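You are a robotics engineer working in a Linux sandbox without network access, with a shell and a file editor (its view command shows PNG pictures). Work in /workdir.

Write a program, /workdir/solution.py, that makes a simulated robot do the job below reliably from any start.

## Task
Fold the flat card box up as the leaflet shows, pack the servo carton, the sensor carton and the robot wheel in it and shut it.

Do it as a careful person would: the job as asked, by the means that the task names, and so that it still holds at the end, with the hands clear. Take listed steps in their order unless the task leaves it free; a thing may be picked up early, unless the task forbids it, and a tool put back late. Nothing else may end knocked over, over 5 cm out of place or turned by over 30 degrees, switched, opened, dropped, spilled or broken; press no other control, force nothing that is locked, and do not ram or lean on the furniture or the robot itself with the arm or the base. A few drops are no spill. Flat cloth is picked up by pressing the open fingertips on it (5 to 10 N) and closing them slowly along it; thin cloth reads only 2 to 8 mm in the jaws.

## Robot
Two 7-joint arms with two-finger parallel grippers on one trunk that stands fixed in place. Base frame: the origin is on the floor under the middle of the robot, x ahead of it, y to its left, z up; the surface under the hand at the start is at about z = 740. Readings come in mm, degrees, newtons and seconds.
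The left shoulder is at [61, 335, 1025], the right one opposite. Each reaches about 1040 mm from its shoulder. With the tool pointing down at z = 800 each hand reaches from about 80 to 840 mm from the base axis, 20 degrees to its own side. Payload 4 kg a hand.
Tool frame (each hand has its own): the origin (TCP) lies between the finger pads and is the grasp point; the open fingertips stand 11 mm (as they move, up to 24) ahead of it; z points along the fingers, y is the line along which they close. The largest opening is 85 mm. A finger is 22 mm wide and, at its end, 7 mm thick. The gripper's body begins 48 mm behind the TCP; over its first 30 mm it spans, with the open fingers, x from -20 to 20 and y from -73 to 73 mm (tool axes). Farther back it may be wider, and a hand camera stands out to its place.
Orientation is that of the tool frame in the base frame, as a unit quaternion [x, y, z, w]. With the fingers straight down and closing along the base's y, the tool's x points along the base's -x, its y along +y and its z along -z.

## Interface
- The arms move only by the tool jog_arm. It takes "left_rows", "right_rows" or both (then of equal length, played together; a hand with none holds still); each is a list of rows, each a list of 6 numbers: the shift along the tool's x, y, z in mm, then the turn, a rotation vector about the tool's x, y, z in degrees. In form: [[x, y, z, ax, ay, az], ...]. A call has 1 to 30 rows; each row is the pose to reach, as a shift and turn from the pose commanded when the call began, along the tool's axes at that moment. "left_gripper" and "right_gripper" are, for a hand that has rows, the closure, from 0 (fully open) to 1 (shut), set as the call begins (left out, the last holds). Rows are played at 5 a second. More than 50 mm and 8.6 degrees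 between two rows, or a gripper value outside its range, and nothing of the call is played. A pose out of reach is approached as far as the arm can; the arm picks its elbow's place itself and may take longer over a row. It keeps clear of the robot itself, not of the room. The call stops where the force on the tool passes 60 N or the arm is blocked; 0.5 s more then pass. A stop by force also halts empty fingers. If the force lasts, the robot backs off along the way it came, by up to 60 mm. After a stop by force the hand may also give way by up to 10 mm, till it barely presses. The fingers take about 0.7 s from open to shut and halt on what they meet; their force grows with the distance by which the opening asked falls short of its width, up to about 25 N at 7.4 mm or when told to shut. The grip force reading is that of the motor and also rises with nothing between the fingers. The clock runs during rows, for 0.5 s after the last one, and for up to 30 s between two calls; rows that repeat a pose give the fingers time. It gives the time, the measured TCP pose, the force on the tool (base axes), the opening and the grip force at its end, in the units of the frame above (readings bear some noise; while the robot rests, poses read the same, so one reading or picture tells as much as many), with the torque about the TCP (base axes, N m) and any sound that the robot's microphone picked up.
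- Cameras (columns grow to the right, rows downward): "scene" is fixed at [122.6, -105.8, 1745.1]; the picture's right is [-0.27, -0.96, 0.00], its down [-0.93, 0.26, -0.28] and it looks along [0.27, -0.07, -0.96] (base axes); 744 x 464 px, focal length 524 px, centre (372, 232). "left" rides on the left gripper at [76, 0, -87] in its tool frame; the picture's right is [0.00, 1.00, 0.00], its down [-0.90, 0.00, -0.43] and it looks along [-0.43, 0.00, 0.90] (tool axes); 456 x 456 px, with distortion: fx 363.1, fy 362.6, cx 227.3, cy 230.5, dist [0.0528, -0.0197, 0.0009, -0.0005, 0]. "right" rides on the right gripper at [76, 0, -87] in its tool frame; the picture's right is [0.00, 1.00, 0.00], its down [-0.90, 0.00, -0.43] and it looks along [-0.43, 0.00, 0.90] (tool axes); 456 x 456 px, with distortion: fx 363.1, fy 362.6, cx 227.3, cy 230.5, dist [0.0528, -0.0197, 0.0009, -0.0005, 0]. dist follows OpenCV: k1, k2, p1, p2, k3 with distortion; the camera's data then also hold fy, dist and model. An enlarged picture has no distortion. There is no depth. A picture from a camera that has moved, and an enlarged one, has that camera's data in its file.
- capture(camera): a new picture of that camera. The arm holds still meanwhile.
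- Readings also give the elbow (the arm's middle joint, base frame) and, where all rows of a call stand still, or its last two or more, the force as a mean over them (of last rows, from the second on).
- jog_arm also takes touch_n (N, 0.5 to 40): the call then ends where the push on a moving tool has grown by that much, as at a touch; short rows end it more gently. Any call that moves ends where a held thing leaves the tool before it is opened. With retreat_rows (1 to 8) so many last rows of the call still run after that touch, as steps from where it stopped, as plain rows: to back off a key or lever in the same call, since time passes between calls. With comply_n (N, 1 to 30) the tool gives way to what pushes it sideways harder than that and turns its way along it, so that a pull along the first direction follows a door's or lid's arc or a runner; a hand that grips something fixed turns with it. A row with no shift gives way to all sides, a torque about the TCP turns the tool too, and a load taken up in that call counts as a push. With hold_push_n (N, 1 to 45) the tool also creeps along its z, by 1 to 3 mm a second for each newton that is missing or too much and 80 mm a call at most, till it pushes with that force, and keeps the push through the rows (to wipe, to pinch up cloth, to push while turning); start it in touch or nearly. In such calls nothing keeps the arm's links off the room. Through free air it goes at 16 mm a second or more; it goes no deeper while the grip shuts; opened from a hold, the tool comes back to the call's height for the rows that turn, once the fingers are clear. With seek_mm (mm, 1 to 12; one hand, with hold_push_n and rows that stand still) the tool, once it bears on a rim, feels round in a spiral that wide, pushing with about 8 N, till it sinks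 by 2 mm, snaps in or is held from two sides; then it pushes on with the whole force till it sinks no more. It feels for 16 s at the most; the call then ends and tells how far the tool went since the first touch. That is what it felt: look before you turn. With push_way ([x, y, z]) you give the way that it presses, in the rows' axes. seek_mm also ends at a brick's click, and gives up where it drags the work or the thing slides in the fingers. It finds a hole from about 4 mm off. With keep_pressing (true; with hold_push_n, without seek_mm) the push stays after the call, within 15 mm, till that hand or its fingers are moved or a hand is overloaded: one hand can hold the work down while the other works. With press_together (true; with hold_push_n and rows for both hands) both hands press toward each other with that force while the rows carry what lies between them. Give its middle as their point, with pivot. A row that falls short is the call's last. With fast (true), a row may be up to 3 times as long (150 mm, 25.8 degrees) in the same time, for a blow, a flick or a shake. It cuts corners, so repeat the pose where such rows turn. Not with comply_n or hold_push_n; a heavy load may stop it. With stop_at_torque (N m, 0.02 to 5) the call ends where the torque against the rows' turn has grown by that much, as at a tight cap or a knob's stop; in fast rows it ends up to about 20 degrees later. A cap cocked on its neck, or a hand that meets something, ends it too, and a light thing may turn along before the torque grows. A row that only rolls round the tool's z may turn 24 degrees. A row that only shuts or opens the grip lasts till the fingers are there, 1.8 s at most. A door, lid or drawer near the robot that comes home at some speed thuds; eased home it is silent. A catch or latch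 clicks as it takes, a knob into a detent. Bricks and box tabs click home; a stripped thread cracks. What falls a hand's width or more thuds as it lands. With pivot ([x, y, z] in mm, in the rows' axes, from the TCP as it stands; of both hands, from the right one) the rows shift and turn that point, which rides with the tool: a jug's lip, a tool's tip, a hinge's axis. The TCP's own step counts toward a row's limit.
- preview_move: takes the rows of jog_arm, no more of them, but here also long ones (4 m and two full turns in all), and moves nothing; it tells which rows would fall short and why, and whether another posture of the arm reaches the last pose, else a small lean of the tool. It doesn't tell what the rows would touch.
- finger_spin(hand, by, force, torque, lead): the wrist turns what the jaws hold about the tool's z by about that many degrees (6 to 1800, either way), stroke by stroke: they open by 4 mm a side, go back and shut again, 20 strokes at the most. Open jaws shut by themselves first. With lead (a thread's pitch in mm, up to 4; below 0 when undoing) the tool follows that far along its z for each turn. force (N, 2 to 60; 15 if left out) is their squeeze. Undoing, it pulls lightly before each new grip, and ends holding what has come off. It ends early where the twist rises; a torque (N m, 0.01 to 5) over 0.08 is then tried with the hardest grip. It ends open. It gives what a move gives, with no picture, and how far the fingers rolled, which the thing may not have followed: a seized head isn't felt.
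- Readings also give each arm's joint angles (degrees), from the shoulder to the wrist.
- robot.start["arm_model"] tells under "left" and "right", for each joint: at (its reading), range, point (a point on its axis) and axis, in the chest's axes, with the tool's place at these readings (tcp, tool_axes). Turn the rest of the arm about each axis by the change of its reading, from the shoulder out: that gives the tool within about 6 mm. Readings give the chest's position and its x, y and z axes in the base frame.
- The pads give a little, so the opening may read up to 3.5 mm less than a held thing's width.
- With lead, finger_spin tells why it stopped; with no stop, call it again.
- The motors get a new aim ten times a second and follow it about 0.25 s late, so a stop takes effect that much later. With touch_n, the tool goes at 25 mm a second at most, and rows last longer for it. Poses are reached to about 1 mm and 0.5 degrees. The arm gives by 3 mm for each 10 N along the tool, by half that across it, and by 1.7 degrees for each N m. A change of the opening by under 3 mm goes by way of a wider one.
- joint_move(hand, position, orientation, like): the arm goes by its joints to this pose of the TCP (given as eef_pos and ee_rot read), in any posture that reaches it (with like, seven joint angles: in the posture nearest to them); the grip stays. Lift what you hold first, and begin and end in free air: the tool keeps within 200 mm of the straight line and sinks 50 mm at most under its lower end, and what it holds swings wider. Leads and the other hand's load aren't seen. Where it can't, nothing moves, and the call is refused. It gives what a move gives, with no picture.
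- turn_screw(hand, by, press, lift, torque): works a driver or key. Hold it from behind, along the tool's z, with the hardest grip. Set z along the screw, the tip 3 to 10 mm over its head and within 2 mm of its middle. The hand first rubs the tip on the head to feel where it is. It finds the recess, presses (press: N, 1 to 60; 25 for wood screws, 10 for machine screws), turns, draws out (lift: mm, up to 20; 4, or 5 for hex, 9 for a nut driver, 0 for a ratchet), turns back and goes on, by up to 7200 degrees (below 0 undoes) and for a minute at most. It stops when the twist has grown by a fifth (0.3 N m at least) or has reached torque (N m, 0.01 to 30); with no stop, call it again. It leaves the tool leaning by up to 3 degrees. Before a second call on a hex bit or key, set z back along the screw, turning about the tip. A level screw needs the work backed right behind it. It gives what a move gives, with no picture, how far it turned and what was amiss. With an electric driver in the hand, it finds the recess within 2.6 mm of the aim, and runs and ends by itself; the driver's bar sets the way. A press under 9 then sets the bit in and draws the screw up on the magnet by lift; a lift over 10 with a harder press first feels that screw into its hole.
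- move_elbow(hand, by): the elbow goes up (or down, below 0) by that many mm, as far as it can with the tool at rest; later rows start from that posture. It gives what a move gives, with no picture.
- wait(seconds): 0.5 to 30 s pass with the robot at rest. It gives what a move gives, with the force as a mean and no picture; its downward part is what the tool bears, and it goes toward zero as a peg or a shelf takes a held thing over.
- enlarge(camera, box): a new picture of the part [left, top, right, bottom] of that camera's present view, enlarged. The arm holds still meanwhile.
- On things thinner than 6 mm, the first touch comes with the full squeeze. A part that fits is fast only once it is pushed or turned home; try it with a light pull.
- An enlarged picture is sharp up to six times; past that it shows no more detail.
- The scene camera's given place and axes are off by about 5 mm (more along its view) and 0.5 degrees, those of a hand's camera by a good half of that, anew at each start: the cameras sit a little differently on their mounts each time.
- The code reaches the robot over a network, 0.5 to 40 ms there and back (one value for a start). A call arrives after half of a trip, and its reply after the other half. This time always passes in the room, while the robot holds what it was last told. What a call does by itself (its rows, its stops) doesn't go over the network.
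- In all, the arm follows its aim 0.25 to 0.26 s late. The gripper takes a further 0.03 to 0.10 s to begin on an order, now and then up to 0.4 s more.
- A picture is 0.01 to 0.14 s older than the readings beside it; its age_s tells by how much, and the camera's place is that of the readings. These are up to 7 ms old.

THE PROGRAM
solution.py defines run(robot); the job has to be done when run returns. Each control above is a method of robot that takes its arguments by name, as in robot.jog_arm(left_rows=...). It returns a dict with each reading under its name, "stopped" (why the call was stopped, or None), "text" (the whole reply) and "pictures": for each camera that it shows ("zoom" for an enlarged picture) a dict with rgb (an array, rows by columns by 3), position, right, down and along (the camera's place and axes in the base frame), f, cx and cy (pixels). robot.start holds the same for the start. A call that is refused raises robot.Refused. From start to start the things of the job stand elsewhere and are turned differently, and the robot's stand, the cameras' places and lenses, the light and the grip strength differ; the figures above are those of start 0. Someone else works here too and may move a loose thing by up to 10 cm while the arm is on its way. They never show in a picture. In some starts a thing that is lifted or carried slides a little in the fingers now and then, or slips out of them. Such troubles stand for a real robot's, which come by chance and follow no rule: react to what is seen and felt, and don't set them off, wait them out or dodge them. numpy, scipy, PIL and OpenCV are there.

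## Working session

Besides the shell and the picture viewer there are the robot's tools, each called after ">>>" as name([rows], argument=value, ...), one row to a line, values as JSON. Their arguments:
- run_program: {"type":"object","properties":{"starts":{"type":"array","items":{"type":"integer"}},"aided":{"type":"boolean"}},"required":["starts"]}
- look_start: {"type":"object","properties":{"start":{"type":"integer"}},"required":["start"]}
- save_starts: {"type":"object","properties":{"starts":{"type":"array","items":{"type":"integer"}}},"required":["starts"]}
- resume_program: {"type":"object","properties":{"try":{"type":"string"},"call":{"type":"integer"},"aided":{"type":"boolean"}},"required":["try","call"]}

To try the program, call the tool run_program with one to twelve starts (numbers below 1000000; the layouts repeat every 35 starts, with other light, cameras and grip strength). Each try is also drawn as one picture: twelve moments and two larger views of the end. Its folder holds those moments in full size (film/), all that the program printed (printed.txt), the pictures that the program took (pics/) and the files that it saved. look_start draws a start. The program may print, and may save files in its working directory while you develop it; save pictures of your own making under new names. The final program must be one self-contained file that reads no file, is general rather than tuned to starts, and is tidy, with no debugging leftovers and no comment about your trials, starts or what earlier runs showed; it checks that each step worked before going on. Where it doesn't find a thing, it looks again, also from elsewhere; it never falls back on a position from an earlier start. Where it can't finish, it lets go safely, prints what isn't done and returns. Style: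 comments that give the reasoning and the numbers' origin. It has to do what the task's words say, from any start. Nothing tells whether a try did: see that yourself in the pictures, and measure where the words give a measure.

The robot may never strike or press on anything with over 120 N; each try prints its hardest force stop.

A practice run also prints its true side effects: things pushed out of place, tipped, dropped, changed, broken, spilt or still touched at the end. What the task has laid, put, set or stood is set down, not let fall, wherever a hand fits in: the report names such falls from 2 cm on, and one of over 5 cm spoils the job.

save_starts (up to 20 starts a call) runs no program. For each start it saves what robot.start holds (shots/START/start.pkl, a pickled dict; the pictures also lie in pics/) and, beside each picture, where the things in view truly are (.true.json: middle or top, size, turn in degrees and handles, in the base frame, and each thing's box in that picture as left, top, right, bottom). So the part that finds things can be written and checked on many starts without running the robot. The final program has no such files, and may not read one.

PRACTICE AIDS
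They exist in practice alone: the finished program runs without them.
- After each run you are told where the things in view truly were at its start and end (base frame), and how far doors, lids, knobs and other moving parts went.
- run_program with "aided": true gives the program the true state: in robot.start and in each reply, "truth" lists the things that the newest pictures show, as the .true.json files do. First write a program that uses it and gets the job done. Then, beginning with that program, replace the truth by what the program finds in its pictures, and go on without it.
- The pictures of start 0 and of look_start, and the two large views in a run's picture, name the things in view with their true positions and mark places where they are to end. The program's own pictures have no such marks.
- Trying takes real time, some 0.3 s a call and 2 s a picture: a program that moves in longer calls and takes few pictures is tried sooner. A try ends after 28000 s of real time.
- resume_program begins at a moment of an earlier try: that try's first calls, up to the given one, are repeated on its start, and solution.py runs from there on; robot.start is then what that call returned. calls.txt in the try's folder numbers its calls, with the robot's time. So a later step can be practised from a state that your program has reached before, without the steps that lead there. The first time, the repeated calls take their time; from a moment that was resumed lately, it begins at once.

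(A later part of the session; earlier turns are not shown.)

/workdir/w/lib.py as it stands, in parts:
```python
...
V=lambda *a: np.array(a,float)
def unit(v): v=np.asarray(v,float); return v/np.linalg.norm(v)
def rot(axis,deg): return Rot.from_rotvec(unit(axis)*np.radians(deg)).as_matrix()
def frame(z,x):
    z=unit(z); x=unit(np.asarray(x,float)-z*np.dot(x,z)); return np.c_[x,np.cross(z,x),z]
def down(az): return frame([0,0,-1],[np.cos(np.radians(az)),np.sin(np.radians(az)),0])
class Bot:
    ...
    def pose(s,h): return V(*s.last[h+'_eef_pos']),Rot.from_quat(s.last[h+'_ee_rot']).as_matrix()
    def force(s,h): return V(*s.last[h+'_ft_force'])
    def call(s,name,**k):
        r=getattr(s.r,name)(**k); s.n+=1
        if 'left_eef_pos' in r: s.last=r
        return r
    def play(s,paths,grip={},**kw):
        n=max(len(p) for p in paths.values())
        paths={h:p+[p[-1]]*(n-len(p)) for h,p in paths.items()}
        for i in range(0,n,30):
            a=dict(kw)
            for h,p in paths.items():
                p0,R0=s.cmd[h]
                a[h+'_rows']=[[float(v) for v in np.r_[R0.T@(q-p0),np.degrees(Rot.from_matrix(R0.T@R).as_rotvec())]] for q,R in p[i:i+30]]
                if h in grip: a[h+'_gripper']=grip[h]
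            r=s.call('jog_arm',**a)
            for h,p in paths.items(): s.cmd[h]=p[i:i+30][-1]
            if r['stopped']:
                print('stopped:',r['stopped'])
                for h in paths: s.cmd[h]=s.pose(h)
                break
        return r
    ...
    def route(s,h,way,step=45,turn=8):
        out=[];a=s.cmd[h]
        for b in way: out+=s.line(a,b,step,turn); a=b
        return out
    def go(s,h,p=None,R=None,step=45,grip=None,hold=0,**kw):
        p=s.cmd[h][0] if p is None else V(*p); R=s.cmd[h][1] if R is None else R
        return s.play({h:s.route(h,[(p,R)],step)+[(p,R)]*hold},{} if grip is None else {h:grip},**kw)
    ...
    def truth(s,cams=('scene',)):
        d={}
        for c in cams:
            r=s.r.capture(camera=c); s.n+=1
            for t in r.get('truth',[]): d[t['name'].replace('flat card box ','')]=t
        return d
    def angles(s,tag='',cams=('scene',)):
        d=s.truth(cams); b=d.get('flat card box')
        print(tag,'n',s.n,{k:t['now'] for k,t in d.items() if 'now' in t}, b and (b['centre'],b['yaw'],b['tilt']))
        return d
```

View /workdir/w/m.png

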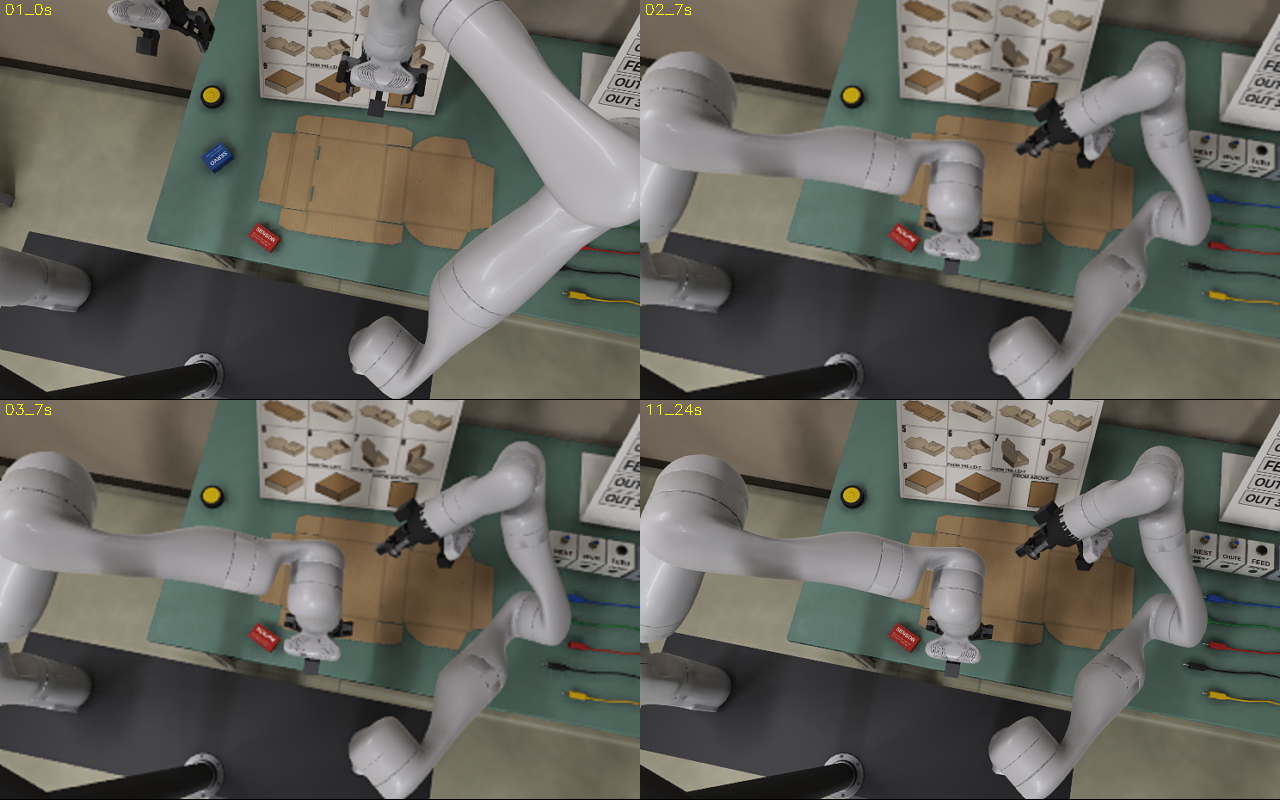

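```bash
cd /workdir; cat >> w/lib.py <<'E'
class Arm:
    def __init__(s,start,h):
        m=start['arm_model'][h]; s.h=h
        s.at=V(*m['at']); s.lim=np.array(m['range']); s.pt=np.array(m['point'])+start['chest position']
        s.ax=np.array([unit(a) for a in m['axis']]); s.tcp=V(*m['tcp'])+start['chest position']
        s.R=Rot.from_matrix(np.array(m['tool_axes']).T).as_matrix()
        s.K=[np.array([[0,-a[2],a[1]],[a[2],0,-a[0]],[-a[1],a[0],0]]) for a in s.ax]
    def fk(s,q):
        R=np.eye(3); t=np.zeros(3); P=np.zeros((7,3)); A=np.zeros((7,3))
        for i,d in enumerate(np.radians(q-s.at)):
            P[i]=R@s.pt[i]+t; A[i]=R@s.ax[i]
            Ri=np.eye(3)+np.sin(d)*s.K[i]+(1-np.cos(d))*s.K[i]@s.K[i]
            R=R@Ri; t=P[i]-R@s.pt[i]
        return R@s.tcp+t,R@s.R,P,A
    def ik(s,p,R,q,it=60,pull=0.3):
        q=np.array(q,float)
        for k in range(it):
            t,Q,P,A=s.fk(q)
            e=np.r_[p-t,300*Rot.from_matrix(R@Q.T).as_rotvec()]
            J=np.r_[np.cross(A,t-P).T,300*A.T]
            Ji=J.T@np.linalg.inv(J@J.T+100*np.eye(6))
            g=-(np.eye(7)-Ji@J)@s.grad(q,P,A)*pull*(k<it-8)
            d=np.degrees(Ji@e+g); d*=min(1,15/max(1e-9,abs(d).max()))
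            q=np.clip(q+d,s.lim[:,0],s.lim[:,1])
        return q,np.linalg.norm(e)
    def grad(s,q,P,A):
        mid=s.lim.mean(1); half=(s.lim[:,1]-s.lim[:,0])/2
        u=(q-mid)/half
        g=u**5*1.0
        g[:3]-=np.cross(A[:3],P[3]-P[:3])[:,2]/420*0.7
        return g
    def best(s,p,R):
        out=[]
        sg=1 if s.h=='left' else -1
        for j3 in (-50*sg,0,50*sg):
            for j7 in (-120,0,120):
                q,e=s.ik(p,R,[20*sg,40,j3,90,0,50,j7])
                if e<2:
                    m=(np.minimum(q-s.lim[:,0],s.lim[:,1]-q)).min()
                    out.append((min(m,25)+s.fk(q)[2][3,2]/20,q))
        return max(out,key=lambda o:o[0])[1] if out else None
def jmove(b,h,p,R,like=None):
    if like is None: like=Arm(b.r.start,h).best(p,R)
    r=b.call('joint_move',hand=h,position=[float(v) for v in p],orientation=[float(v) for v in Rot.from_matrix(R).as_quat()],like=[float(v) for v in like])
    b.cmd[h]=(p,R); print('jm',h,like,r[h+'_joint angles'],r['stopped'],extra(r))
    return r
def extra(r):
    return [l for l in r['text'].split('\n') if not l.startswith(('time','chest','left_eef','right_eef','left_ee','right_ee','left_ft','right_ft','left_grip','right_grip','left_joint','right_joint','left_elbow','right_elbow','left joints','right joints','left_mean','right_mean','truth','left_still','right_still'))]
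E
python3 - <<'E'
s=open('/workdir/w/lib.py').read()
s=s.replace("""            if r['stopped']:
                print('stopped:',r['stopped'])""","""            if extra(r): print('   >>',extra(r))
            if r['stopped']:""")
open('/workdir/w/lib.py','w').write(s)
E
python3 - <<'E'
import sys; sys.path.insert(0,'/workdir/w')
from lib import *
for n in range(0,35):
    s=pickle.load(open(f'/workdir/shots/{n}/start.pkl','rb'))
    print(n,V(*s['left_eef_pos']),V(*s['left_joint angles']).round(),V(*s['right_eef_pos']),V(*s['right_joint angles']).round()) if n<12 else 0
s=pickle.load(open(f'/workdir/shots/2/start.pkl','rb'))
A=Arm(s,'left'); print(A.fk(V(9.8, 66.1, -51.4, 102.1, 100.4, 11.3, 142.9))[0], [423.7, -171.3, 767.7])
t=time.time(); print(A.best(V(260,-200,764),down(180)),time.time()-t)
E
cat > w/e2.py <<'E'
def run(robot):
    b=Bot(robot)
    T={t['name']:t for t in robot.start['truth']}
    bx=T['flat card box']; a=bx['yaw']; B=rot([0,0,1],a); O=V(*bx['centre'][:2],740)
    W=lambda x,y,z: O+B@V(x,y,z)
    TIP=24
    def tcp(p,R): return p-R[:,2]*TIP
    def tip(h): p,R=b.pose(h); return B.T@(p+R[:,2]*TIP-O)
    def sh(h,tag): print(tag,h,'n',b.n,'tip',tip(h),'cmd-meas',B.T@(b.cmd[h][0]-b.pose(h)[0]),'F',B.T@V(*b.last.get(h+'_mean force',b.force(h))))
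    RR=B@frame([0.2,-np.sin(np.radians(40)),-np.cos(np.radians(40))],[0,-1,0])
    RL=B@frame([0,0,-1],[1,0,0])
    jmove(b,'right',tcp(W(-30,70,160),RR),RR)
    jmove(b,'left',tcp(W(170,-40,200),RL),RL)
    b.play({'right':b.route('right',[(tcp(W(-20,50,25),RR),RR)]),'left':b.route('left',[(tcp(W(165,-40,15),RL),RL)])},{'left':1,'right':1})
    sh('left','');sh('right','')
    r=b.go('right',tcp(W(-20,50,-10),RR),step=1.5,touch_n=3); sh('right','touch')
    r=b.go('right',hold=8,hold_push_n=20,push_way=list(RR.T@V(0,0,-1)),keep_pressing=True); sh('right','press')
    r=b.go('left',tcp(W(165,-40,-10),RL),step=1,touch_n=3); sh('left','touch')
    b.go('left',b.cmd['left'][0]-V(0,0,1.5),hold=4); sh('left','dn')
    for i in range(6):
        b.go('left',b.cmd['left'][0]+V(0,0,0.5),hold=4); sh('left','up')
    b.angles()
E
cat w/lib.py w/e2.py > solution.py
```

```text
0 [ 537.9   76.9 1005.5] [ 14.  36. -26.  67.  15.  80. 141.] [ 517.1 -537.6  979.6] [  -3.   32.   36.   81.  -18.   73. -140.]
1 [ 456.5   55.9 1003.1] [ 19.  28. -24.  81.  11.  74. 136.] [ 499.  -335.2 1003.2] [  39.   28.   62.   92.  -26.   76. -154.]
2 [ 527.6  130.7 1027.6] [  7.  31. -28.  72.  14.  81. 146.] [ 485.5 -244.4 1035.8] [-31.  36. -75.  85.  35.  85. 136.]
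3 [ 470.   273.  1028.3] [-35.  29. -66.  90.  27.  79. 146.] [ 454.9  -66.8 1077.6] [ 24.  24. -16.  72.   6.  86. 141.]
4 [ 445.6  113.2 1053.1] [  2.  24. -42.  82.  16.  81. 136.] [ 476.  -262.5 1040.1] [-36.  36. -79.  87.  36.  86. 137.]
5 [ 453.9   72.6 1033.3] [ 22.  24. -17.  79.   7.  78. 141.] [ 512.3 -352.9 1034.4] [  36.   29.   63.   85.  -26.   82. -152.]
6 [494.5 385.7 997.7] [-51.  46. -85.  89.  46.  87. 145.] [ 374.6  -34.9 1038.8] [ 37.  18.  -8.  87.   3.  76. 134.]
7 [ 519.4  159.3 1025.4] [ -4.  32. -41.  76.  20.  80. 143.] [ 475.4 -263.6 1078.4] [-35.  31. -74.  81.  30.  89. 143.]
8 [ 516.1  170.2 1035.8] [ -3.  29. -37.  76.  17.  80. 146.] [ 485.4 -244.4 1033.3] [-20.  25. -48.  86.  18.  78. 151.]
9 [ 494.1  226.2 1048.2] [ -8.  22. -33.  82.  12.  79. 156.] [ 500.6 -211.7  994.8] [-16.  31. -49.  87.  24.  74. 144.]
10 [515.2 173.6 974.7] [ -6.  33. -42.  84.  22.  72. 142.] [ 489.1 -237.3 1064. ] [-28.  32. -68.  80.  29.  87. 142.]
11 [ 504.5  202.5 1029.3] [-13.  29. -47.  81.  21.  79. 146.] [ 491.6 -301.5 1032.1] [-37.  32. -67.  86.  29.  81. 149.]
[ 424.  -172.   767.7] [423.7, -171.3, 767.7]
[ 65.1  52.6  -7.7  79.5   8.1  48.5 104.9] 0.10451936721801758
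```

>>> run_program(starts=[2], aided=true)

```text
start 2: the program ran to its end; ended at 29 s after 14 calls; force stops 0; side effects: kit box is still touched; picture: runs/010_start2/film.png
truly, at the start (base frame, mm): flat card box middle [425.0, -216.0, 741.0], turned -177.0 degrees; servo carton middle [411.0, 88.0, 752.0], turned 141.0 degrees; flat card box inside top [425.0, -217.0, 743.0], turned -177.0 degrees; sensor carton middle [248.0, -61.0, 750.0], turned -115.0 degrees; robot wheel middle [561.0, 141.0, 750.0], turned 131.0 degrees; flat card box left side middle [543.0, -210.0, 741.0], turned to 0.0 degrees (shut 90.0, open 0.0); box leaflet middle [697.0, -174.0, 873.0], turned -86.0 degrees; flat card box left back ear middle [548.0, -317.0, 741.0], turned to 0.0 degrees (shut 90.0, open 0.0); flat card box back wall middle [430.0, -324.0, 741.0], turned to -0.0 degrees (shut 90.0, open 0.0); flat card box left front ear middle [538.0, -103.0, 741.0], turned to -0.0 degrees (shut 90.0, open 0.0); flat card box front wall middle [420.0, -107.0, 741.0], turned to -0.0 degrees (shut 90.0, open 0.0); flat card box wall top middle [419.0, -78.0, 741.0], turned to -0.0 degrees (shut 90.0, open 0.0); flat card box right side middle [307.0, -221.0, 741.0], turned to 0.0 degrees (shut 90.0, open 0.0); flat card box lid middle [435.0, -427.0, 741.0], turned to 0.0 degrees (shut 90.0, open 0.0); flat card box left lid wing middle [543.0, -425.0, 741.0], turned to 0.0 degrees (shut 90.0, open 0.0); flat card box right back ear middle [312.0, -329.0, 741.0], turned to 0.0 degrees (shut 90.0, open 0.0)
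truly, at the end (base frame, mm): flat card box middle [425.0, -215.0, 741.0], turned -177.0 degrees; servo carton middle [411.0, 88.0, 752.0], turned 141.0 degrees; flat card box inside top [425.0, -217.0, 743.0], turned -177.0 degrees; sensor carton middle [248.0, -61.0, 750.0], turned -115.0 degrees; robot wheel middle [561.0, 141.0, 750.0], turned 131.0 degrees; flat card box back wall middle [430.0, -324.0, 741.0], turned to 0.1 degrees (shut 90.0, open 0.0); flat card box right side middle [307.0, -221.0, 742.0], turned to 0.0 degrees (shut 90.0, open 0.0); flat card box right front ear middle [302.0, -114.0, 742.0], turned to -0.0 degrees (shut 90.0, open 0.0); flat card box left back ear middle [548.0, -317.0, 742.0], turned to 0.1 degrees (shut 90.0, open 0.0); flat card box left side middle [543.0, -210.0, 741.0], turned to 0.1 degrees (shut 90.0, open 0.0); flat card box lid middle [435.0, -426.0, 742.0], turned to -0.1 degrees (shut 90.0, open 0.0); flat card box right back ear middle [312.0, -328.0, 742.0], turned to 0.1 degrees (shut 90.0, open 0.0); flat card box left lid wing middle [543.0, -425.0, 741.0], turned to 0.0 degrees (shut 90.0, open 0.0); flat card box front wall middle [420.0, -107.0, 742.0], turned to -0.0 degrees (shut 90.0, open 0.0); flat card box wall top middle [419.0, -77.0, 742.0], turned to -0.0 degrees (shut 90.0, open 0.0); flat card box left front ear middle [538.0, -102.0, 742.0], turned to -0.0 degrees (shut 90.0, open 0.0)
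truly, parts that move: flat card box left side turns from 90 (shut) to 0 (open) degrees: 0 at the start, 0 to 0.1 on the way, 0.1 at the end; flat card box left back ear turns from 90 (shut) to 0 (open) degrees: 0 at the start, 0 to 0.1 on the way, 0.1 at the end; flat card box back wall turns from 90 (shut) to 0 (open) degrees: -0 at the start, -0 to 0.1 on the way, 0.1 at the end; flat card box left front ear turns from 90 (shut) to 0 (open) degrees: -0 at the start, -0 to -0 on the way, -0 at the end; flat card box front wall turns from 90 (shut) to 0 (open) degrees: -0 at the start, -0 to -0 on the way, -0 at the end; flat card box wall top turns from 90 (shut) to 0 (open) degrees: -0 at the start, -0 to -0 on the way, -0 at the end; flat card box right side turns from 90 (shut) to 0 (open) degrees: 0 at the start, 0 to 0 on the way, 0 at the end; flat card box lid turns from 90 (shut) to 0 (open) degrees: 0 at the start, -0.1 to 0 on the way, -0.1 at the end
jm right [-29.5  40.  -17.2  91.5 -23.   76.  112.4] [-29.5, 39.9, -17.3, 91.5, -22.9, 75.9, 112.4] None []
jm left [ 67.   36.5  -4.3  70.4   2.7  73.3 105.8] [66.4, 36.7, -5.7, 70.0, 3.7, 73.7, 105.1] None []
 left n 3 tip [164.1 -40.7  16.3] cmd-meas [ 0.8  0.7 -1.3] F [-0.2  0.1  1.7]
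 right n 3 tip [-22.6  51.1  25.5] cmd-meas [ 2.6 -1.1 -0.5] F [-0.5 -0.5 -0.1]
   >> ["stopped in row 12 (right hand): the force on the tool changed by as much as was asked; the commanded pose now lies on the row's line, as far along as the tool got"]
touch right n 4 tip [-19.9  51.   10.3] cmd-meas [0. 0. 0.] F [-0.7 -0.4  1. ]
press right n 5 tip [-19.7  51.1   9.3] cmd-meas [-0.2 -0.1  1. ] F [ 0.7  1.8 17.9]
   >> ["stopped in row 19 (left hand): the force on the tool changed by as much as was asked; the commanded pose now lies on the row's line, as far along as the tool got"]
touch left n 6 tip [164.1 -41.1  -0.2] cmd-meas [0. 0. 0.] F [0.1 0.1 0. ]
dn left n 7 tip [164.  -41.   -0.2] cmd-meas [ 0.1 -0.1 -1.5] F [-0.2 -0.8  3.3]
up left n 8 tip [164.  -41.   -0.2] cmd-meas [ 0.1 -0.1 -1. ] F [-1.1 -1.   3.5]
up left n 9 tip [164.9 -41.9  -0.2] cmd-meas [-0.9  0.8 -0.5] F [-1.4  0.7  2.1]
up left n 10 tip [165.3 -42.1  -0.2] cmd-meas [-1.2  1.   0. ] F [-0.2 -0.1  0.5]
up left n 11 tip [165.2 -42.1  -0.1] cmd-meas [-1.1  1.   0.4] F [-0.1 -0.  -0.2]
up left n 12 tip [165.2 -42.1  -0.1] cmd-meas [-1.1  1.   0.9] F [0.2 0.1 0.3]
up left n 13 tip [164.6 -40.9   0.7] cmd-meas [-0.5 -0.2  0.6] F [0.2 0.  0.1]
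 n 14 {'back wall': 0.1, 'right side': 0.0, 'right front ear': -0.0, 'left back ear': 0.1, 'left side': 0.1, 'lid': -0.1, 'right back ear': 0.1, 'left lid wing': 0.0, 'front wall': -0.0, 'wall top': -0.0, 'left front ear': -0.0} ([425.0, -215.0, 741.0], -177.0, 0)
```

```bash
cd /workdir
cat > w/tape.py <<'E'

import pickle as _pk, traceback as _tb
class _Tape:
    def __init__(s,robot):
        s.r=robot; s.Refused=robot.Refused; s.log=[]; s.old=[]
        s.start=robot.start
        if _RESUME:
            st,old=_pk.load(open('/workdir/runs/%s/tape.pkl'%_RESUME[0],'rb')); s.start=st; s.old=old[:_RESUME[1]]
    def __getattr__(s,name):
        def f(**k):
            i=len(s.log)
            if i<len(s.old):
                if s.old[i][0]!=name: print('TAPE MISMATCH',i+1,s.old[i][0],name)
                r=s.old[i][2]
                if i==len(s.old)-1: _QUIET[0]=False
            else: r=getattr(s.r,name)(**k)
            s.log.append((name,k,r)); _N[0]=len(s.log); return r
        return f
_N=[0]
_QUIET=[bool(_RESUME)]
import builtins as _bi
def print(*a,**k):
    if not _QUIET[0]: _bi.print('#%d'%_N[0],*a,**k)
_run=run
def run(robot):
    t=_Tape(robot)
    try: _run(t)
    except Exception: _bi.print(_tb.format_exc()[-1200:])
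    finally: _pk.dump((t.start,t.log),open('tape.pkl','wb'))
E
cat > w/mk.sh <<'E'
#!/bin/bash
# mk.sh "files" [try call]
cd /workdir
if [ -n "$2" ]; then R="_RESUME=('$2',$3)"; else R="_RESUME=None"; fi
(cat $1; echo; echo $R; cat w/tape.py) > solution.py
python3 -c "import ast;ast.parse(open('solution.py').read())"
E
chmod +x w/mk.sh
python3 - <<'E'
s=open('/workdir/w/e2.py').read()
s=s[:s.index("    b.go('left',b.cmd['left'][0]-V(0,0,1.5)")]
s+='''    r=b.go('left',tcp(W(140,-40,0.3),RL),step=1,touch_n=4); sh('left','edge')
    t=tip('left'); e=t[0]
    b.go('left',hold=3); sh('left','edge')
    L=53.2; pen=1.5
    def at(th):
        # lower outer corner of the panel
        c,s=np.cos(np.radians(th)),np.sin(np.radians(th))
        return tcp(W(e-L+(L-pen)*c+1.5*s,t[1],1.5+(L-pen)*s-1.5*c),RL),RL
    last=0
    for th in (0.1,10,20,30,45,60):
        b.play({'left':[at(a) for a in np.linspace(last,th,6)[1:]]+[at(th)]*3}); last=th; sh('left',th)
        d=b.truth(); print({k:d[k]['now'] for k in d if 'right' in k})
    b.go('left',b.cmd['left'][0]+B@V(40,0,10)); b.angles()
    b.r.wait(seconds=20); b.angles()
'''
open('/workdir/w/e2.py','w').write(s)
E
w/mk.sh "w/lib.py w/e2.py"
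```

```text
(no output)
```

>>> run_program(starts=[2], aided=true)

```text
start 2: the program ran to its end; ended at 57 s after 24 calls; force stops 0; side effects: kit box is still touched; picture: runs/011_start2/film.png
truly, at the start (base frame, mm): flat card box middle [425.0, -216.0, 741.0], turned -177.0 degrees; servo carton middle [411.0, 88.0, 752.0], turned 141.0 degrees; flat card box inside top [425.0, -217.0, 743.0], turned -177.0 degrees; sensor carton middle [248.0, -61.0, 750.0], turned -115.0 degrees; robot wheel middle [561.0, 141.0, 750.0], turned 131.0 degrees; flat card box left side middle [543.0, -210.0, 741.0], turned to 0.0 degrees (shut 90.0, open 0.0); box leaflet middle [697.0, -174.0, 873.0], turned -86.0 degrees; flat card box left back ear middle [548.0, -317.0, 741.0], turned to 0.0 degrees (shut 90.0, open 0.0); flat card box back wall middle [430.0, -324.0, 741.0], turned to -0.0 degrees (shut 90.0, open 0.0); flat card box left front ear middle [538.0, -103.0, 741.0], turned to -0.0 degrees (shut 90.0, open 0.0); flat card box front wall middle [420.0, -107.0, 741.0], turned to -0.0 degrees (shut 90.0, open 0.0); flat card box wall top middle [419.0, -78.0, 741.0], turned to -0.0 degrees (shut 90.0, open 0.0); flat card box right side middle [307.0, -221.0, 741.0], turned to 0.0 degrees (shut 90.0, open 0.0); flat card box lid middle [435.0, -427.0, 741.0], turned to 0.0 degrees (shut 90.0, open 0.0); flat card box left lid wing middle [543.0, -425.0, 741.0], turned to 0.0 degrees (shut 90.0, open 0.0); flat card box right back ear middle [312.0, -329.0, 741.0], turned to 0.0 degrees (shut 90.0, open 0.0)
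truly, at the end (base frame, mm): flat card box middle [425.0, -215.0, 741.0], turned -177.0 degrees; servo carton middle [411.0, 88.0, 752.0], turned 141.0 degrees; flat card box inside top [425.0, -217.0, 743.0], turned -177.0 degrees; sensor carton middle [248.0, -61.0, 750.0], turned -115.0 degrees; robot wheel middle [561.0, 141.0, 750.0], turned 131.0 degrees; flat card box back wall middle [430.0, -324.0, 741.0], turned to 0.1 degrees (shut 90.0, open 0.0); flat card box left back ear middle [548.0, -317.0, 742.0], turned to 0.1 degrees (shut 90.0, open 0.0); flat card box right side middle [307.0, -221.0, 742.0], turned to 0.1 degrees (shut 90.0, open 0.0); flat card box left side middle [543.0, -210.0, 742.0], turned to 0.1 degrees (shut 90.0, open 0.0); flat card box right front ear middle [302.0, -114.0, 742.0], turned to -0.0 degrees (shut 90.0, open 0.0); flat card box lid middle [435.0, -426.0, 742.0], turned to -0.1 degrees (shut 90.0, open 0.0); flat card box right back ear middle [313.0, -328.0, 742.0], turned to 0.1 degrees (shut 90.0, open 0.0); flat card box left lid wing middle [543.0, -425.0, 742.0], turned to 0.0 degrees (shut 90.0, open 0.0); flat card box front wall middle [420.0, -107.0, 742.0], turned to -0.0 degrees (shut 90.0, open 0.0); flat card box left front ear middle [538.0, -102.0, 742.0], turned to -0.0 degrees (shut 90.0, open 0.0); flat card box right lid wing middle [328.0, -435.0, 742.0], turned to -0.0 degrees (shut 90.0, open 0.0)
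truly, parts that move: flat card box left side turns from 90 (shut) to 0 (open) degrees: 0 at the start, 0 to 0.1 on the way, 0.1 at the end; flat card box left back ear turns from 90 (shut) to 0 (open) degrees: 0 at the start, 0 to 0.1 on the way, 0.1 at the end; flat card box back wall turns from 90 (shut) to 0 (open) degrees: -0 at the start, -0 to 0.1 on the way, 0.1 at the end; flat card box left front ear turns from 90 (shut) to 0 (open) degrees: -0 at the start, -0 to -0 on the way, -0 at the end; flat card box front wall turns from 90 (shut) to 0 (open) degrees: -0 at the start, -0 to -0 on the way, -0 at the end; flat card box wall top turns from 90 (shut) to 0 (open) degrees: -0 at the start, -0 to -0 on the way, -0 at the end; flat card box right side turns from 90 (shut) to 0 (open) degrees: 0 at the start, 0 to 0.1 on the way, 0.1 at the end; flat card box lid turns from 90 (shut) to 0 (open) degrees: 0 at the start, -0.1 to 0 on the way, -0.1 at the end
 tip [-22.9  51.7  25.5] cmd-meas [ 2.9 -1.7 -0.5] F [-0.5 -0.8 -0.1]
#4    >> ["stopped in row 12 (right hand): the force on the tool changed by as much as was asked; the commanded pose now lies on the row's line, as far along as the tool got"]
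#4 touch right n 4 tip [-19.5  51.1  10.3] cmd-meas [0. 0. 0.] F [-0.  -0.3  1.7]
#5 press right n 5 tip [-19.6  50.8   9.4] cmd-meas [0.1 0.2 1. ] F [ 1.9  1.4 17.6]
#6    >> ["stopped in row 20 (left hand): the force on the tool changed by as much as was asked; the commanded pose now lies on the row's line, as far along as the tool got"]
#6 touch left n 6 tip [164.7 -41.3  -0.3] cmd-meas [0. 0. 0.] F [ 0.4 -0.   0.7]
#7    >> ["stopped in row 5 (left hand): the force on the tool changed by as much as was asked; the commanded pose now lies on the row's line, as far along as the tool got"]
#7 edge left n 7 tip [160.9 -41.6   0.1] cmd-meas [0. 0. 0.] F [-0.1 -0.1  2.3]
#8 edge left n 8 tip [161.1 -41.6   0.1] cmd-meas [-0.2  0.   0. ] F [-1.3  0.3  2.3]
#9 0.1 left n 9 tip [161.2 -41.6   0.1] cmd-meas [-1.8  0.1 -0. ] F [0.1 0.3 2.8]
#10 {'right side': 0.0, 'right front ear': -0.0, 'right back ear': 0.1}
#11 10 left n 11 tip [160.5 -42.1   8.7] cmd-meas [-1.6  0.4  0.3] F [ 0.1 -0.2 -0. ]
#12 {'right side': 0.0, 'right front ear': -0.0, 'right back ear': 0.1}
#13 20 left n 13 tip [157.6 -41.5  18.2] cmd-meas [-0.8 -0.1 -0.4] F [-0.2 -0.  -0.1]
#14 {'right side': 0.0, 'right front ear': -0.0, 'right back ear': 0.1}
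#15 30 left n 15 tip [155.  -41.7  26.4] cmd-meas [-1.8  0.  -0.3] F [ 0.1 -0.   0.2]
#16 {'right side': 0.0, 'right front ear': -0.0, 'right back ear': 0.1}
#17 45 left n 17 tip [146.5 -41.   36. ] cmd-meas [-1.2 -0.6  1. ] F [-0.  0.  0.]
#18 {'right side': 0.0, 'right front ear': -0.0, 'right back ear': 0.1}
#19 60 left n 19 tip [135.7 -41.6  44.6] cmd-meas [-0.8 -0.1  0.9] F [-0.  -0.3 -0.1]
#20 {'right side': 0.0, 'right front ear': -0.0, 'right back ear': 0.1}
#22  n 22 {'back wall': 0.1, 'left back ear': 0.1, 'right side': 0.0, 'left side': 0.1, 'right front ear': -0.0, 'lid': -0.1, 'right back ear': 0.1, 'left lid wing': 0.0, 'front wall': -0.0, 'left front ear': -0.0, 'right lid wing': -0.0} ([425.0, -215.0, 741.0], -177.0, 0)
#24  n 23 {'back wall': 0.1, 'left back ear': 0.1, 'right side': 0.1, 'left side': 0.1, 'right front ear': -0.0, 'lid': -0.1, 'right back ear': 0.1, 'left lid wing': 0.0, 'front wall': -0.0, 'left front ear': -0.0, 'right lid wing': -0.0} ([425.0, -215.0, 741.0], -177.0, 0)
```

```bash
cd /workdir; python3 - <<'E'
s=open('/workdir/w/e2.py').read()
s=s.replace("W(140,-40,0.3),RL),step=1,touch_n=4)","W(148,-41,0.8),RL),step=1,touch_n=7)")
s=s.replace("pen=1.5","pen=1.0")
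open('/workdir/w/e2.py','w').write(s)
s=open('/workdir/w/lib.py').read()
s=s.replace("print('   >>',extra(r))","print('   >>',[e[:70] for e in extra(r)])")
open('/workdir/w/lib.py','w').write(s)
E
w/mk.sh "w/lib.py w/e2.py" 011_start2 6
```

```text
(no output)
```

>>> resume_program(try="011_start2", call=6, aided=true)

```text
start 2: the program ran to its end; ended at 59 s after 18 calls; force stops 0; side effects: kit box is still touched; picture: runs/012_start2/film.png
truly, at the start (base frame, mm): flat card box middle [425.0, -216.0, 741.0], turned -177.0 degrees; servo carton middle [411.0, 88.0, 752.0], turned 141.0 degrees; flat card box inside top [425.0, -217.0, 743.0], turned -177.0 degrees; sensor carton middle [248.0, -61.0, 750.0], turned -115.0 degrees; robot wheel middle [561.0, 141.0, 750.0], turned 131.0 degrees; flat card box left side middle [543.0, -210.0, 741.0], turned to 0.0 degrees (shut 90.0, open 0.0); box leaflet middle [697.0, -174.0, 873.0], turned -86.0 degrees; flat card box left back ear middle [548.0, -317.0, 741.0], turned to 0.0 degrees (shut 90.0, open 0.0); flat card box back wall middle [430.0, -324.0, 741.0], turned to -0.0 degrees (shut 90.0, open 0.0); flat card box left front ear middle [538.0, -103.0, 741.0], turned to -0.0 degrees (shut 90.0, open 0.0); flat card box front wall middle [420.0, -107.0, 741.0], turned to -0.0 degrees (shut 90.0, open 0.0); flat card box wall top middle [419.0, -78.0, 741.0], turned to -0.0 degrees (shut 90.0, open 0.0); flat card box right side middle [307.0, -221.0, 741.0], turned to 0.0 degrees (shut 90.0, open 0.0); flat card box lid middle [435.0, -427.0, 741.0], turned to 0.0 degrees (shut 90.0, open 0.0); flat card box left lid wing middle [543.0, -425.0, 741.0], turned to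 0.0 degrees (shut 90.0, open 0.0); flat card box right back ear middle [312.0, -329.0, 741.0], turned to 0.0 degrees (shut 90.0, open 0.0)
truly, at the end (base frame, mm): flat card box middle [426.0, -215.0, 741.0], turned -177.0 degrees; servo carton middle [411.0, 88.0, 752.0], turned 141.0 degrees; flat card box inside top [426.0, -217.0, 743.0], turned -177.0 degrees; sensor carton middle [248.0, -61.0, 750.0], turned -115.0 degrees; robot wheel middle [561.0, 141.0, 750.0], turned 131.0 degrees; flat card box back wall middle [431.0, -324.0, 741.0], turned to 0.1 degrees (shut 90.0, open 0.0); flat card box right side middle [308.0, -221.0, 742.0], turned to 0.9 degrees (shut 90.0, open 0.0); flat card box left back ear middle [549.0, -317.0, 742.0], turned to 0.1 degrees (shut 90.0, open 0.0); flat card box right front ear middle [303.0, -113.0, 742.0], turned to -0.0 degrees (shut 90.0, open 0.0); flat card box left side middle [544.0, -210.0, 742.0], turned to 0.1 degrees (shut 90.0, open 0.0); flat card box lid middle [436.0, -426.0, 742.0], turned to -0.1 degrees (shut 90.0, open 0.0); flat card box right back ear middle [313.0, -328.0, 742.0], turned to 0.1 degrees (shut 90.0, open 0.0); flat card box left lid wing middle [543.0, -425.0, 742.0], turned to 0.0 degrees (shut 90.0, open 0.0); flat card box front wall middle [421.0, -107.0, 742.0], turned to -0.0 degrees (shut 90.0, open 0.0); flat card box left front ear middle [539.0, -103.0, 742.0], turned to -0.0 degrees (shut 90.0, open 0.0); flat card box right lid wing middle [328.0, -435.0, 742.0], turned to -0.0 degrees (shut 90.0, open 0.0)
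truly, parts that move: flat card box left side turns from 90 (shut) to 0 (open) degrees: 0 at the start, 0 to 0.1 on the way, 0.1 at the end; flat card box left back ear turns from 90 (shut) to 0 (open) degrees: 0 at the start, 0 to 0.1 on the way, 0.1 at the end; flat card box back wall turns from 90 (shut) to 0 (open) degrees: -0 at the start, -0 to 0.1 on the way, 0.1 at the end; flat card box left front ear turns from 90 (shut) to 0 (open) degrees: -0 at the start, -0 to -0 on the way, -0 at the end; flat card box front wall turns from 90 (shut) to 0 (open) degrees: -0 at the start, -0 to -0 on the way, -0 at the end; flat card box wall top turns from 90 (shut) to 0 (open) degrees: -0 at the start, -0 to -0 on the way, -0 at the end; flat card box right side turns from 90 (shut) to 0 (open) degrees: 0 at the start, 0 to 0.9 on the way, 0.9 at the end; flat card box lid turns from 90 (shut) to 0 (open) degrees: 0 at the start, -0.1 to 0 on the way, -0.1 at the end
#6    >> ['stopped in row 20 (left hand): the force on the tool changed by as muc']
#6 touch left n 6 tip [164.7 -41.3  -0.3] cmd-meas [0. 0. 0.] F [ 0.4 -0.   0.7]
#7    >> ['stopped in row 17 (left hand): the force on the tool changed by as muc']
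#7 edge left n 7 tip [154.6 -41.5  -0.1] cmd-meas [0. 0. 0.] F [ 1.5 -1.   1.2]
#8 edge left n 8 tip [154.8 -41.2   0.4] cmd-meas [-0.3 -0.2 -0.5] F [ 0.3 -0.3 -0.2]
#9 0.1 left n 9 tip [154.6 -41.2   0.6] cmd-meas [-0.9 -0.2 -0.5] F [1.6 0.  0.1]
#10 {'right side': 0.1, 'right front ear': -0.0, 'right back ear': 0.1}
#11 10 left n 11 tip [153.  -41.9  10.4] cmd-meas [ 0.1  0.4 -1.3] F [-0.1 -0.1  0.2]
#12 {'right side': 0.9, 'right front ear': -0.0, 'right back ear': 0.1}
#13 20 left n 13 tip [151.1 -41.3  20. ] cmd-meas [-0.1 -0.2 -2.1] F [-0.3  0.1 -0. ]
#14 {'right side': 0.9, 'right front ear': -0.0, 'right back ear': 0.1}
#15 30 left n 15 tip [148.2 -41.3  27.7] cmd-meas [-0.8 -0.1 -1.4] F [0.  0.1 0.2]
#16 {'right side': 0.9, 'right front ear': -0.0, 'right back ear': 0.1}
#17 45 left n 17 tip [139.  -40.6  37.5] cmd-meas [ 0.3 -0.8 -0.1] F [0.1 0.1 0. ]
#18 {'right side': 0.9, 'right front ear': -0.0, 'right back ear': 0.1}
#19 60 left n 19 tip [128.1 -41.5  47.1] cmd-meas [ 0.7  0.  -1.1] F [-0.3  0.1 -0.3]
#20 {'right side': 0.9, 'right front ear': -0.0, 'right back ear': 0.1}
#22  n 22 {'back wall': 0.1, 'right side': 0.9, 'left back ear': 0.1, 'right front ear': -0.0, 'left side': 0.1, 'lid': -0.1, 'right back ear': 0.1, 'left lid wing': 0.0, 'front wall': -0.0, 'left front ear': -0.0, 'right lid wing': -0.0} ([426.0, -215.0, 741.0], -177.0, 0)
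#24  n 23 {'back wall': 0.1, 'right side': 0.9, 'left back ear': 0.1, 'right front ear': -0.0, 'left side': 0.1, 'lid': -0.1, 'right back ear': 0.1, 'left lid wing': 0.0, 'front wall': -0.0, 'left front ear': -0.0, 'right lid wing': -0.0} ([426.0, -215.0, 741.0], -177.0, 0)
```

```bash
cd /workdir; python3 - <<'E'
s=open('/workdir/w/e2.py').read()
s=s[:s.index("    L=53.2")]
s+='''    pw=list(RL.T@B@V(-1,0,0))
    b.go('left',hold=8,hold_push_n=9,push_way=pw); sh('left','push'); b.cmd['left']=b.pose('left')
    L=53.2
    def d(th):
        c,s=np.cos(np.radians(th)),np.sin(np.radians(th))
        return B@V(L*c+1.5*s,0,L*s-1.5*c)
    last=0
    for th in (5,10,20,30,45):
        p0=b.cmd['left'][0]
        b.play({'left':[(p0+d(a)-d(last),RL) for a in np.linspace(last,th,8)[1:]]},hold_push_n=9,push_way=pw); last=th; b.cmd['left']=b.pose('left'); sh('left',th)
        t=b.truth(); print({k:t[k]['now'] for k in t if 'right' in k})
    b.go('left',b.cmd['left'][0]+B@V(40,0,10)); b.angles()
    b.r.wait(seconds=20); b.angles()
'''
open('/workdir/w/e2.py','w').write(s)
E
w/mk.sh "w/lib.py w/e2.py" 012_start2 8
```

```text
(no output)
```

>>> resume_program(try="012_start2", call=8, aided=true)

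```text
start 2: the program ran to its end; ended at 59 s after 15 calls; force stops 0; side effects: kit box is still touched; picture: runs/013_start2/film.png
truly, at the start (base frame, mm): flat card box middle [425.0, -216.0, 741.0], turned -177.0 degrees; servo carton middle [411.0, 88.0, 752.0], turned 141.0 degrees; flat card box inside top [425.0, -217.0, 743.0], turned -177.0 degrees; sensor carton middle [248.0, -61.0, 750.0], turned -115.0 degrees; robot wheel middle [561.0, 141.0, 750.0], turned 131.0 degrees; flat card box left side middle [543.0, -210.0, 741.0], turned to 0.0 degrees (shut 90.0, open 0.0); box leaflet middle [697.0, -174.0, 873.0], turned -86.0 degrees; flat card box left back ear middle [548.0, -317.0, 741.0], turned to 0.0 degrees (shut 90.0, open 0.0); flat card box back wall middle [430.0, -324.0, 741.0], turned to -0.0 degrees (shut 90.0, open 0.0); flat card box left front ear middle [538.0, -103.0, 741.0], turned to -0.0 degrees (shut 90.0, open 0.0); flat card box front wall middle [420.0, -107.0, 741.0], turned to -0.0 degrees (shut 90.0, open 0.0); flat card box wall top middle [419.0, -78.0, 741.0], turned to -0.0 degrees (shut 90.0, open 0.0); flat card box right side middle [307.0, -221.0, 741.0], turned to 0.0 degrees (shut 90.0, open 0.0); flat card box lid middle [435.0, -427.0, 741.0], turned to 0.0 degrees (shut 90.0, open 0.0); flat card box left lid wing middle [543.0, -425.0, 741.0], turned to 0.0 degrees (shut 90.0, open 0.0); flat card box right back ear middle [312.0, -329.0, 741.0], turned to 0.0 degrees (shut 90.0, open 0.0)
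truly, at the end (base frame, mm): flat card box middle [430.0, -215.0, 741.0], turned -179.0 degrees; flat card box inside top [430.0, -217.0, 743.0], turned -179.0 degrees; sensor carton middle [248.0, -61.0, 750.0], turned -115.0 degrees; robot wheel middle [561.0, 141.0, 750.0], turned 131.0 degrees; flat card box back wall middle [433.0, -323.0, 741.0], turned to 0.1 degrees (shut 90.0, open 0.0); flat card box right side middle [312.0, -218.0, 742.0], turned to 0.1 degrees (shut 90.0, open 0.0); flat card box right front ear middle [310.0, -110.0, 742.0], turned to -0.0 degrees (shut 90.0, open 0.0); flat card box left back ear middle [551.0, -320.0, 742.0], turned to 0.1 degrees (shut 90.0, open 0.0); flat card box left side middle [549.0, -212.0, 742.0], turned to 0.1 degrees (shut 90.0, open 0.0); flat card box lid middle [435.0, -426.0, 742.0], turned to -0.1 degrees (shut 90.0, open 0.0); flat card box right back ear middle [315.0, -325.0, 742.0], turned to 0.1 degrees (shut 90.0, open 0.0); flat card box front wall middle [428.0, -107.0, 742.0], turned to 0.0 degrees (shut 90.0, open 0.0); flat card box left lid wing middle [543.0, -427.0, 742.0], turned to 0.0 degrees (shut 90.0, open 0.0); flat card box wall top middle [427.0, -77.0, 742.0], turned to -0.0 degrees (shut 90.0, open 0.0); flat card box inner wall middle [427.0, -48.0, 742.0], turned to -0.0 degrees (shut 90.0, open 0.0); flat card box left front ear middle [546.0, -105.0, 742.0], turned to -0.0 degrees (shut 90.0, open 0.0)
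truly, parts that move: flat card box left side turns from 90 (shut) to 0 (open) degrees: 0 at the start, 0 to 0.1 on the way, 0.1 at the end; flat card box left back ear turns from 90 (shut) to 0 (open) degrees: 0 at the start, 0 to 0.1 on the way, 0.1 at the end; flat card box back wall turns from 90 (shut) to 0 (open) degrees: -0 at the start, -0 to 0.1 on the way, 0.1 at the end; flat card box left front ear turns from 90 (shut) to 0 (open) degrees: -0 at the start, -0 to -0 on the way, -0 at the end; flat card box front wall turns from 90 (shut) to 0 (open) degrees: -0 at the start, -0 to -0 on the way, 0 at the end; flat card box wall top turns from 90 (shut) to 0 (open) degrees: -0 at the start, -0 to -0 on the way, -0 at the end; flat card box right side turns from 90 (shut) to 0 (open) degrees: 0 at the start, 0 to 6.8 on the way, 0.1 at the end; flat card box lid turns from 90 (shut) to 0 (open) degrees: 0 at the start, -0.1 to 0 on the way, -0.1 at the end
#8 edge left n 8 tip [154.8 -41.2   0.4] cmd-meas [-0.3 -0.2 -0.5] F [ 0.3 -0.3 -0.2]
#9 push left n 9 tip [152. -42.   1.] cmd-meas [ 2.7  0.5 -1.1] F [ 7.  -2.2  1.4]
#10 5 left n 10 tip [150.5 -42.5   3.5] cmd-meas [0. 0. 0.] F [ 8.4 -3.7  0. ]
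#11 {'right side': 3.1, 'right front ear': 0.0, 'right back ear': 0.1}
#12 10 left n 12 tip [148.9 -42.9   7. ] cmd-meas [0. 0. 0.] F [ 8.4 -4.1 -0.7]
#13 {'right side': 6.8, 'right front ear': 0.0, 'right back ear': 0.1}
#14 20 left n 14 tip [138.9 -41.   18.6] cmd-meas [0. 0. 0.] F [-0.  -0.1 -0.2]
#15 {'right side': 0.1, 'right front ear': 0.0, 'right back ear': 0.1}
#16 30 left n 16 tip [108.6 -41.3  26.8] cmd-meas [0. 0. 0.] F [-0.1  0.2  0.6]
#17 {'right side': 0.1, 'right front ear': 0.0, 'right back ear': 0.1}
#18 45 left n 18 tip [ 74.6 -41.7  38.2] cmd-meas [0. 0. 0.] F [-0.4 -1.  -0.2]
#19 {'right side': 0.1, 'right front ear': 0.0, 'right back ear': 0.1}
#21  n 21 {'back wall': 0.1, 'right side': 0.1, 'right front ear': 0.0, 'left back ear': 0.1, 'left side': 0.1, 'lid': -0.1, 'right back ear': 0.1, 'front wall': 0.0, 'left lid wing': 0.0, 'wall top': -0.0, 'inner wall': -0.0, 'left front ear': -0.0} ([431.0, -215.0, 741.0], -179.0, 0)
#23  n 22 {'back wall': 0.1, 'right side': 0.1, 'right front ear': -0.0, 'left back ear': 0.1, 'left side': 0.1, 'lid': -0.1, 'right back ear': 0.1, 'front wall': 0.0, 'left lid wing': 0.0, 'wall top': -0.0, 'inner wall': -0.0, 'left front ear': -0.0} ([430.0, -215.0, 741.0], -179.0, 0)
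```

```bash
cd /workdir
cat > w/e2.py <<'E'
def run(robot):
    b=Bot(robot)
    T={t['name']:t for t in robot.start['truth']}
    bx=T['flat card box']; a=bx['yaw']; B=rot([0,0,1],a); O=V(*bx['centre'][:2],740)
    W=lambda x,y,z: O+B@V(x,y,z)
    TIP=24
    def tcp(p,R): return p-R[:,2]*TIP
    def tip(h): p,R=b.pose(h); return B.T@(p+R[:,2]*TIP-O)
    def sh(h,tag): print(tag,h,'tip',tip(h),'F',B.T@V(*b.last.get(h+'_mean force',b.force(h))))
    def ang(tag=''):
        t=b.truth(); print(tag,{k:t[k]['now'] for k in t if 'right' in k and 'wing' not in k},t.get('flat card box',{}).get('centre'),t.get('flat card box',{}).get('yaw'))
    RR=B@frame([0.3,-np.sin(np.radians(35)),-np.cos(np.radians(35))],[0,-1,0])
    RL=B@frame([0,0,-1],[1,0,0])
    jmove(b,'right',tcp(W(-30,20,160),RR),RR)
    jmove(b,'left',tcp(W(170,-10,200),RL),RL)
    b.play({'right':b.route('right',[(tcp(W(-30,-10,25),RR),RR)]),'left':b.route('left',[(tcp(W(160,-5,15),RL),RL)])},{'left':1,'right':1})
    r=b.go('right',tcp(W(-30,-10,-10),RR),step=1.5,touch_n=3); sh('right','touch')
    r=b.go('right',hold=8,hold_push_n=20,push_way=list(RR.T@V(0,0,-1)),keep_pressing=True); sh('right','press')
    r=b.go('left',tcp(W(160,-5,-10),RL),step=1,touch_n=3); sh('left','touch')
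    pw=list(RL.T@B@V(-1,0,0))
    b.go('left',hold=12,hold_push_n=7,push_way=pw); sh('left','push'); b.cmd['left']=b.pose('left')
    L=53.2
    def d(th):
        c,s=np.cos(np.radians(th)),np.sin(np.radians(th))
        return B@V(L*c+1.5*s,0,L*s-1.5*c)
    p0=b.cmd['left'][0]
    b.play({'left':[(p0+d(a)-d(0),RL) for a in np.linspace(0,50,16)[1:]]},hold_push_n=7,push_way=pw); b.cmd['left']=b.pose('left'); sh('left','up')
    ang()
    b.go('left',b.cmd['left'][0]+B@V(40,0,10)); ang()
    b.r.wait(seconds=20); ang()
E
w/mk.sh "w/lib.py w/e2.py"
```

```text
(no output)
```

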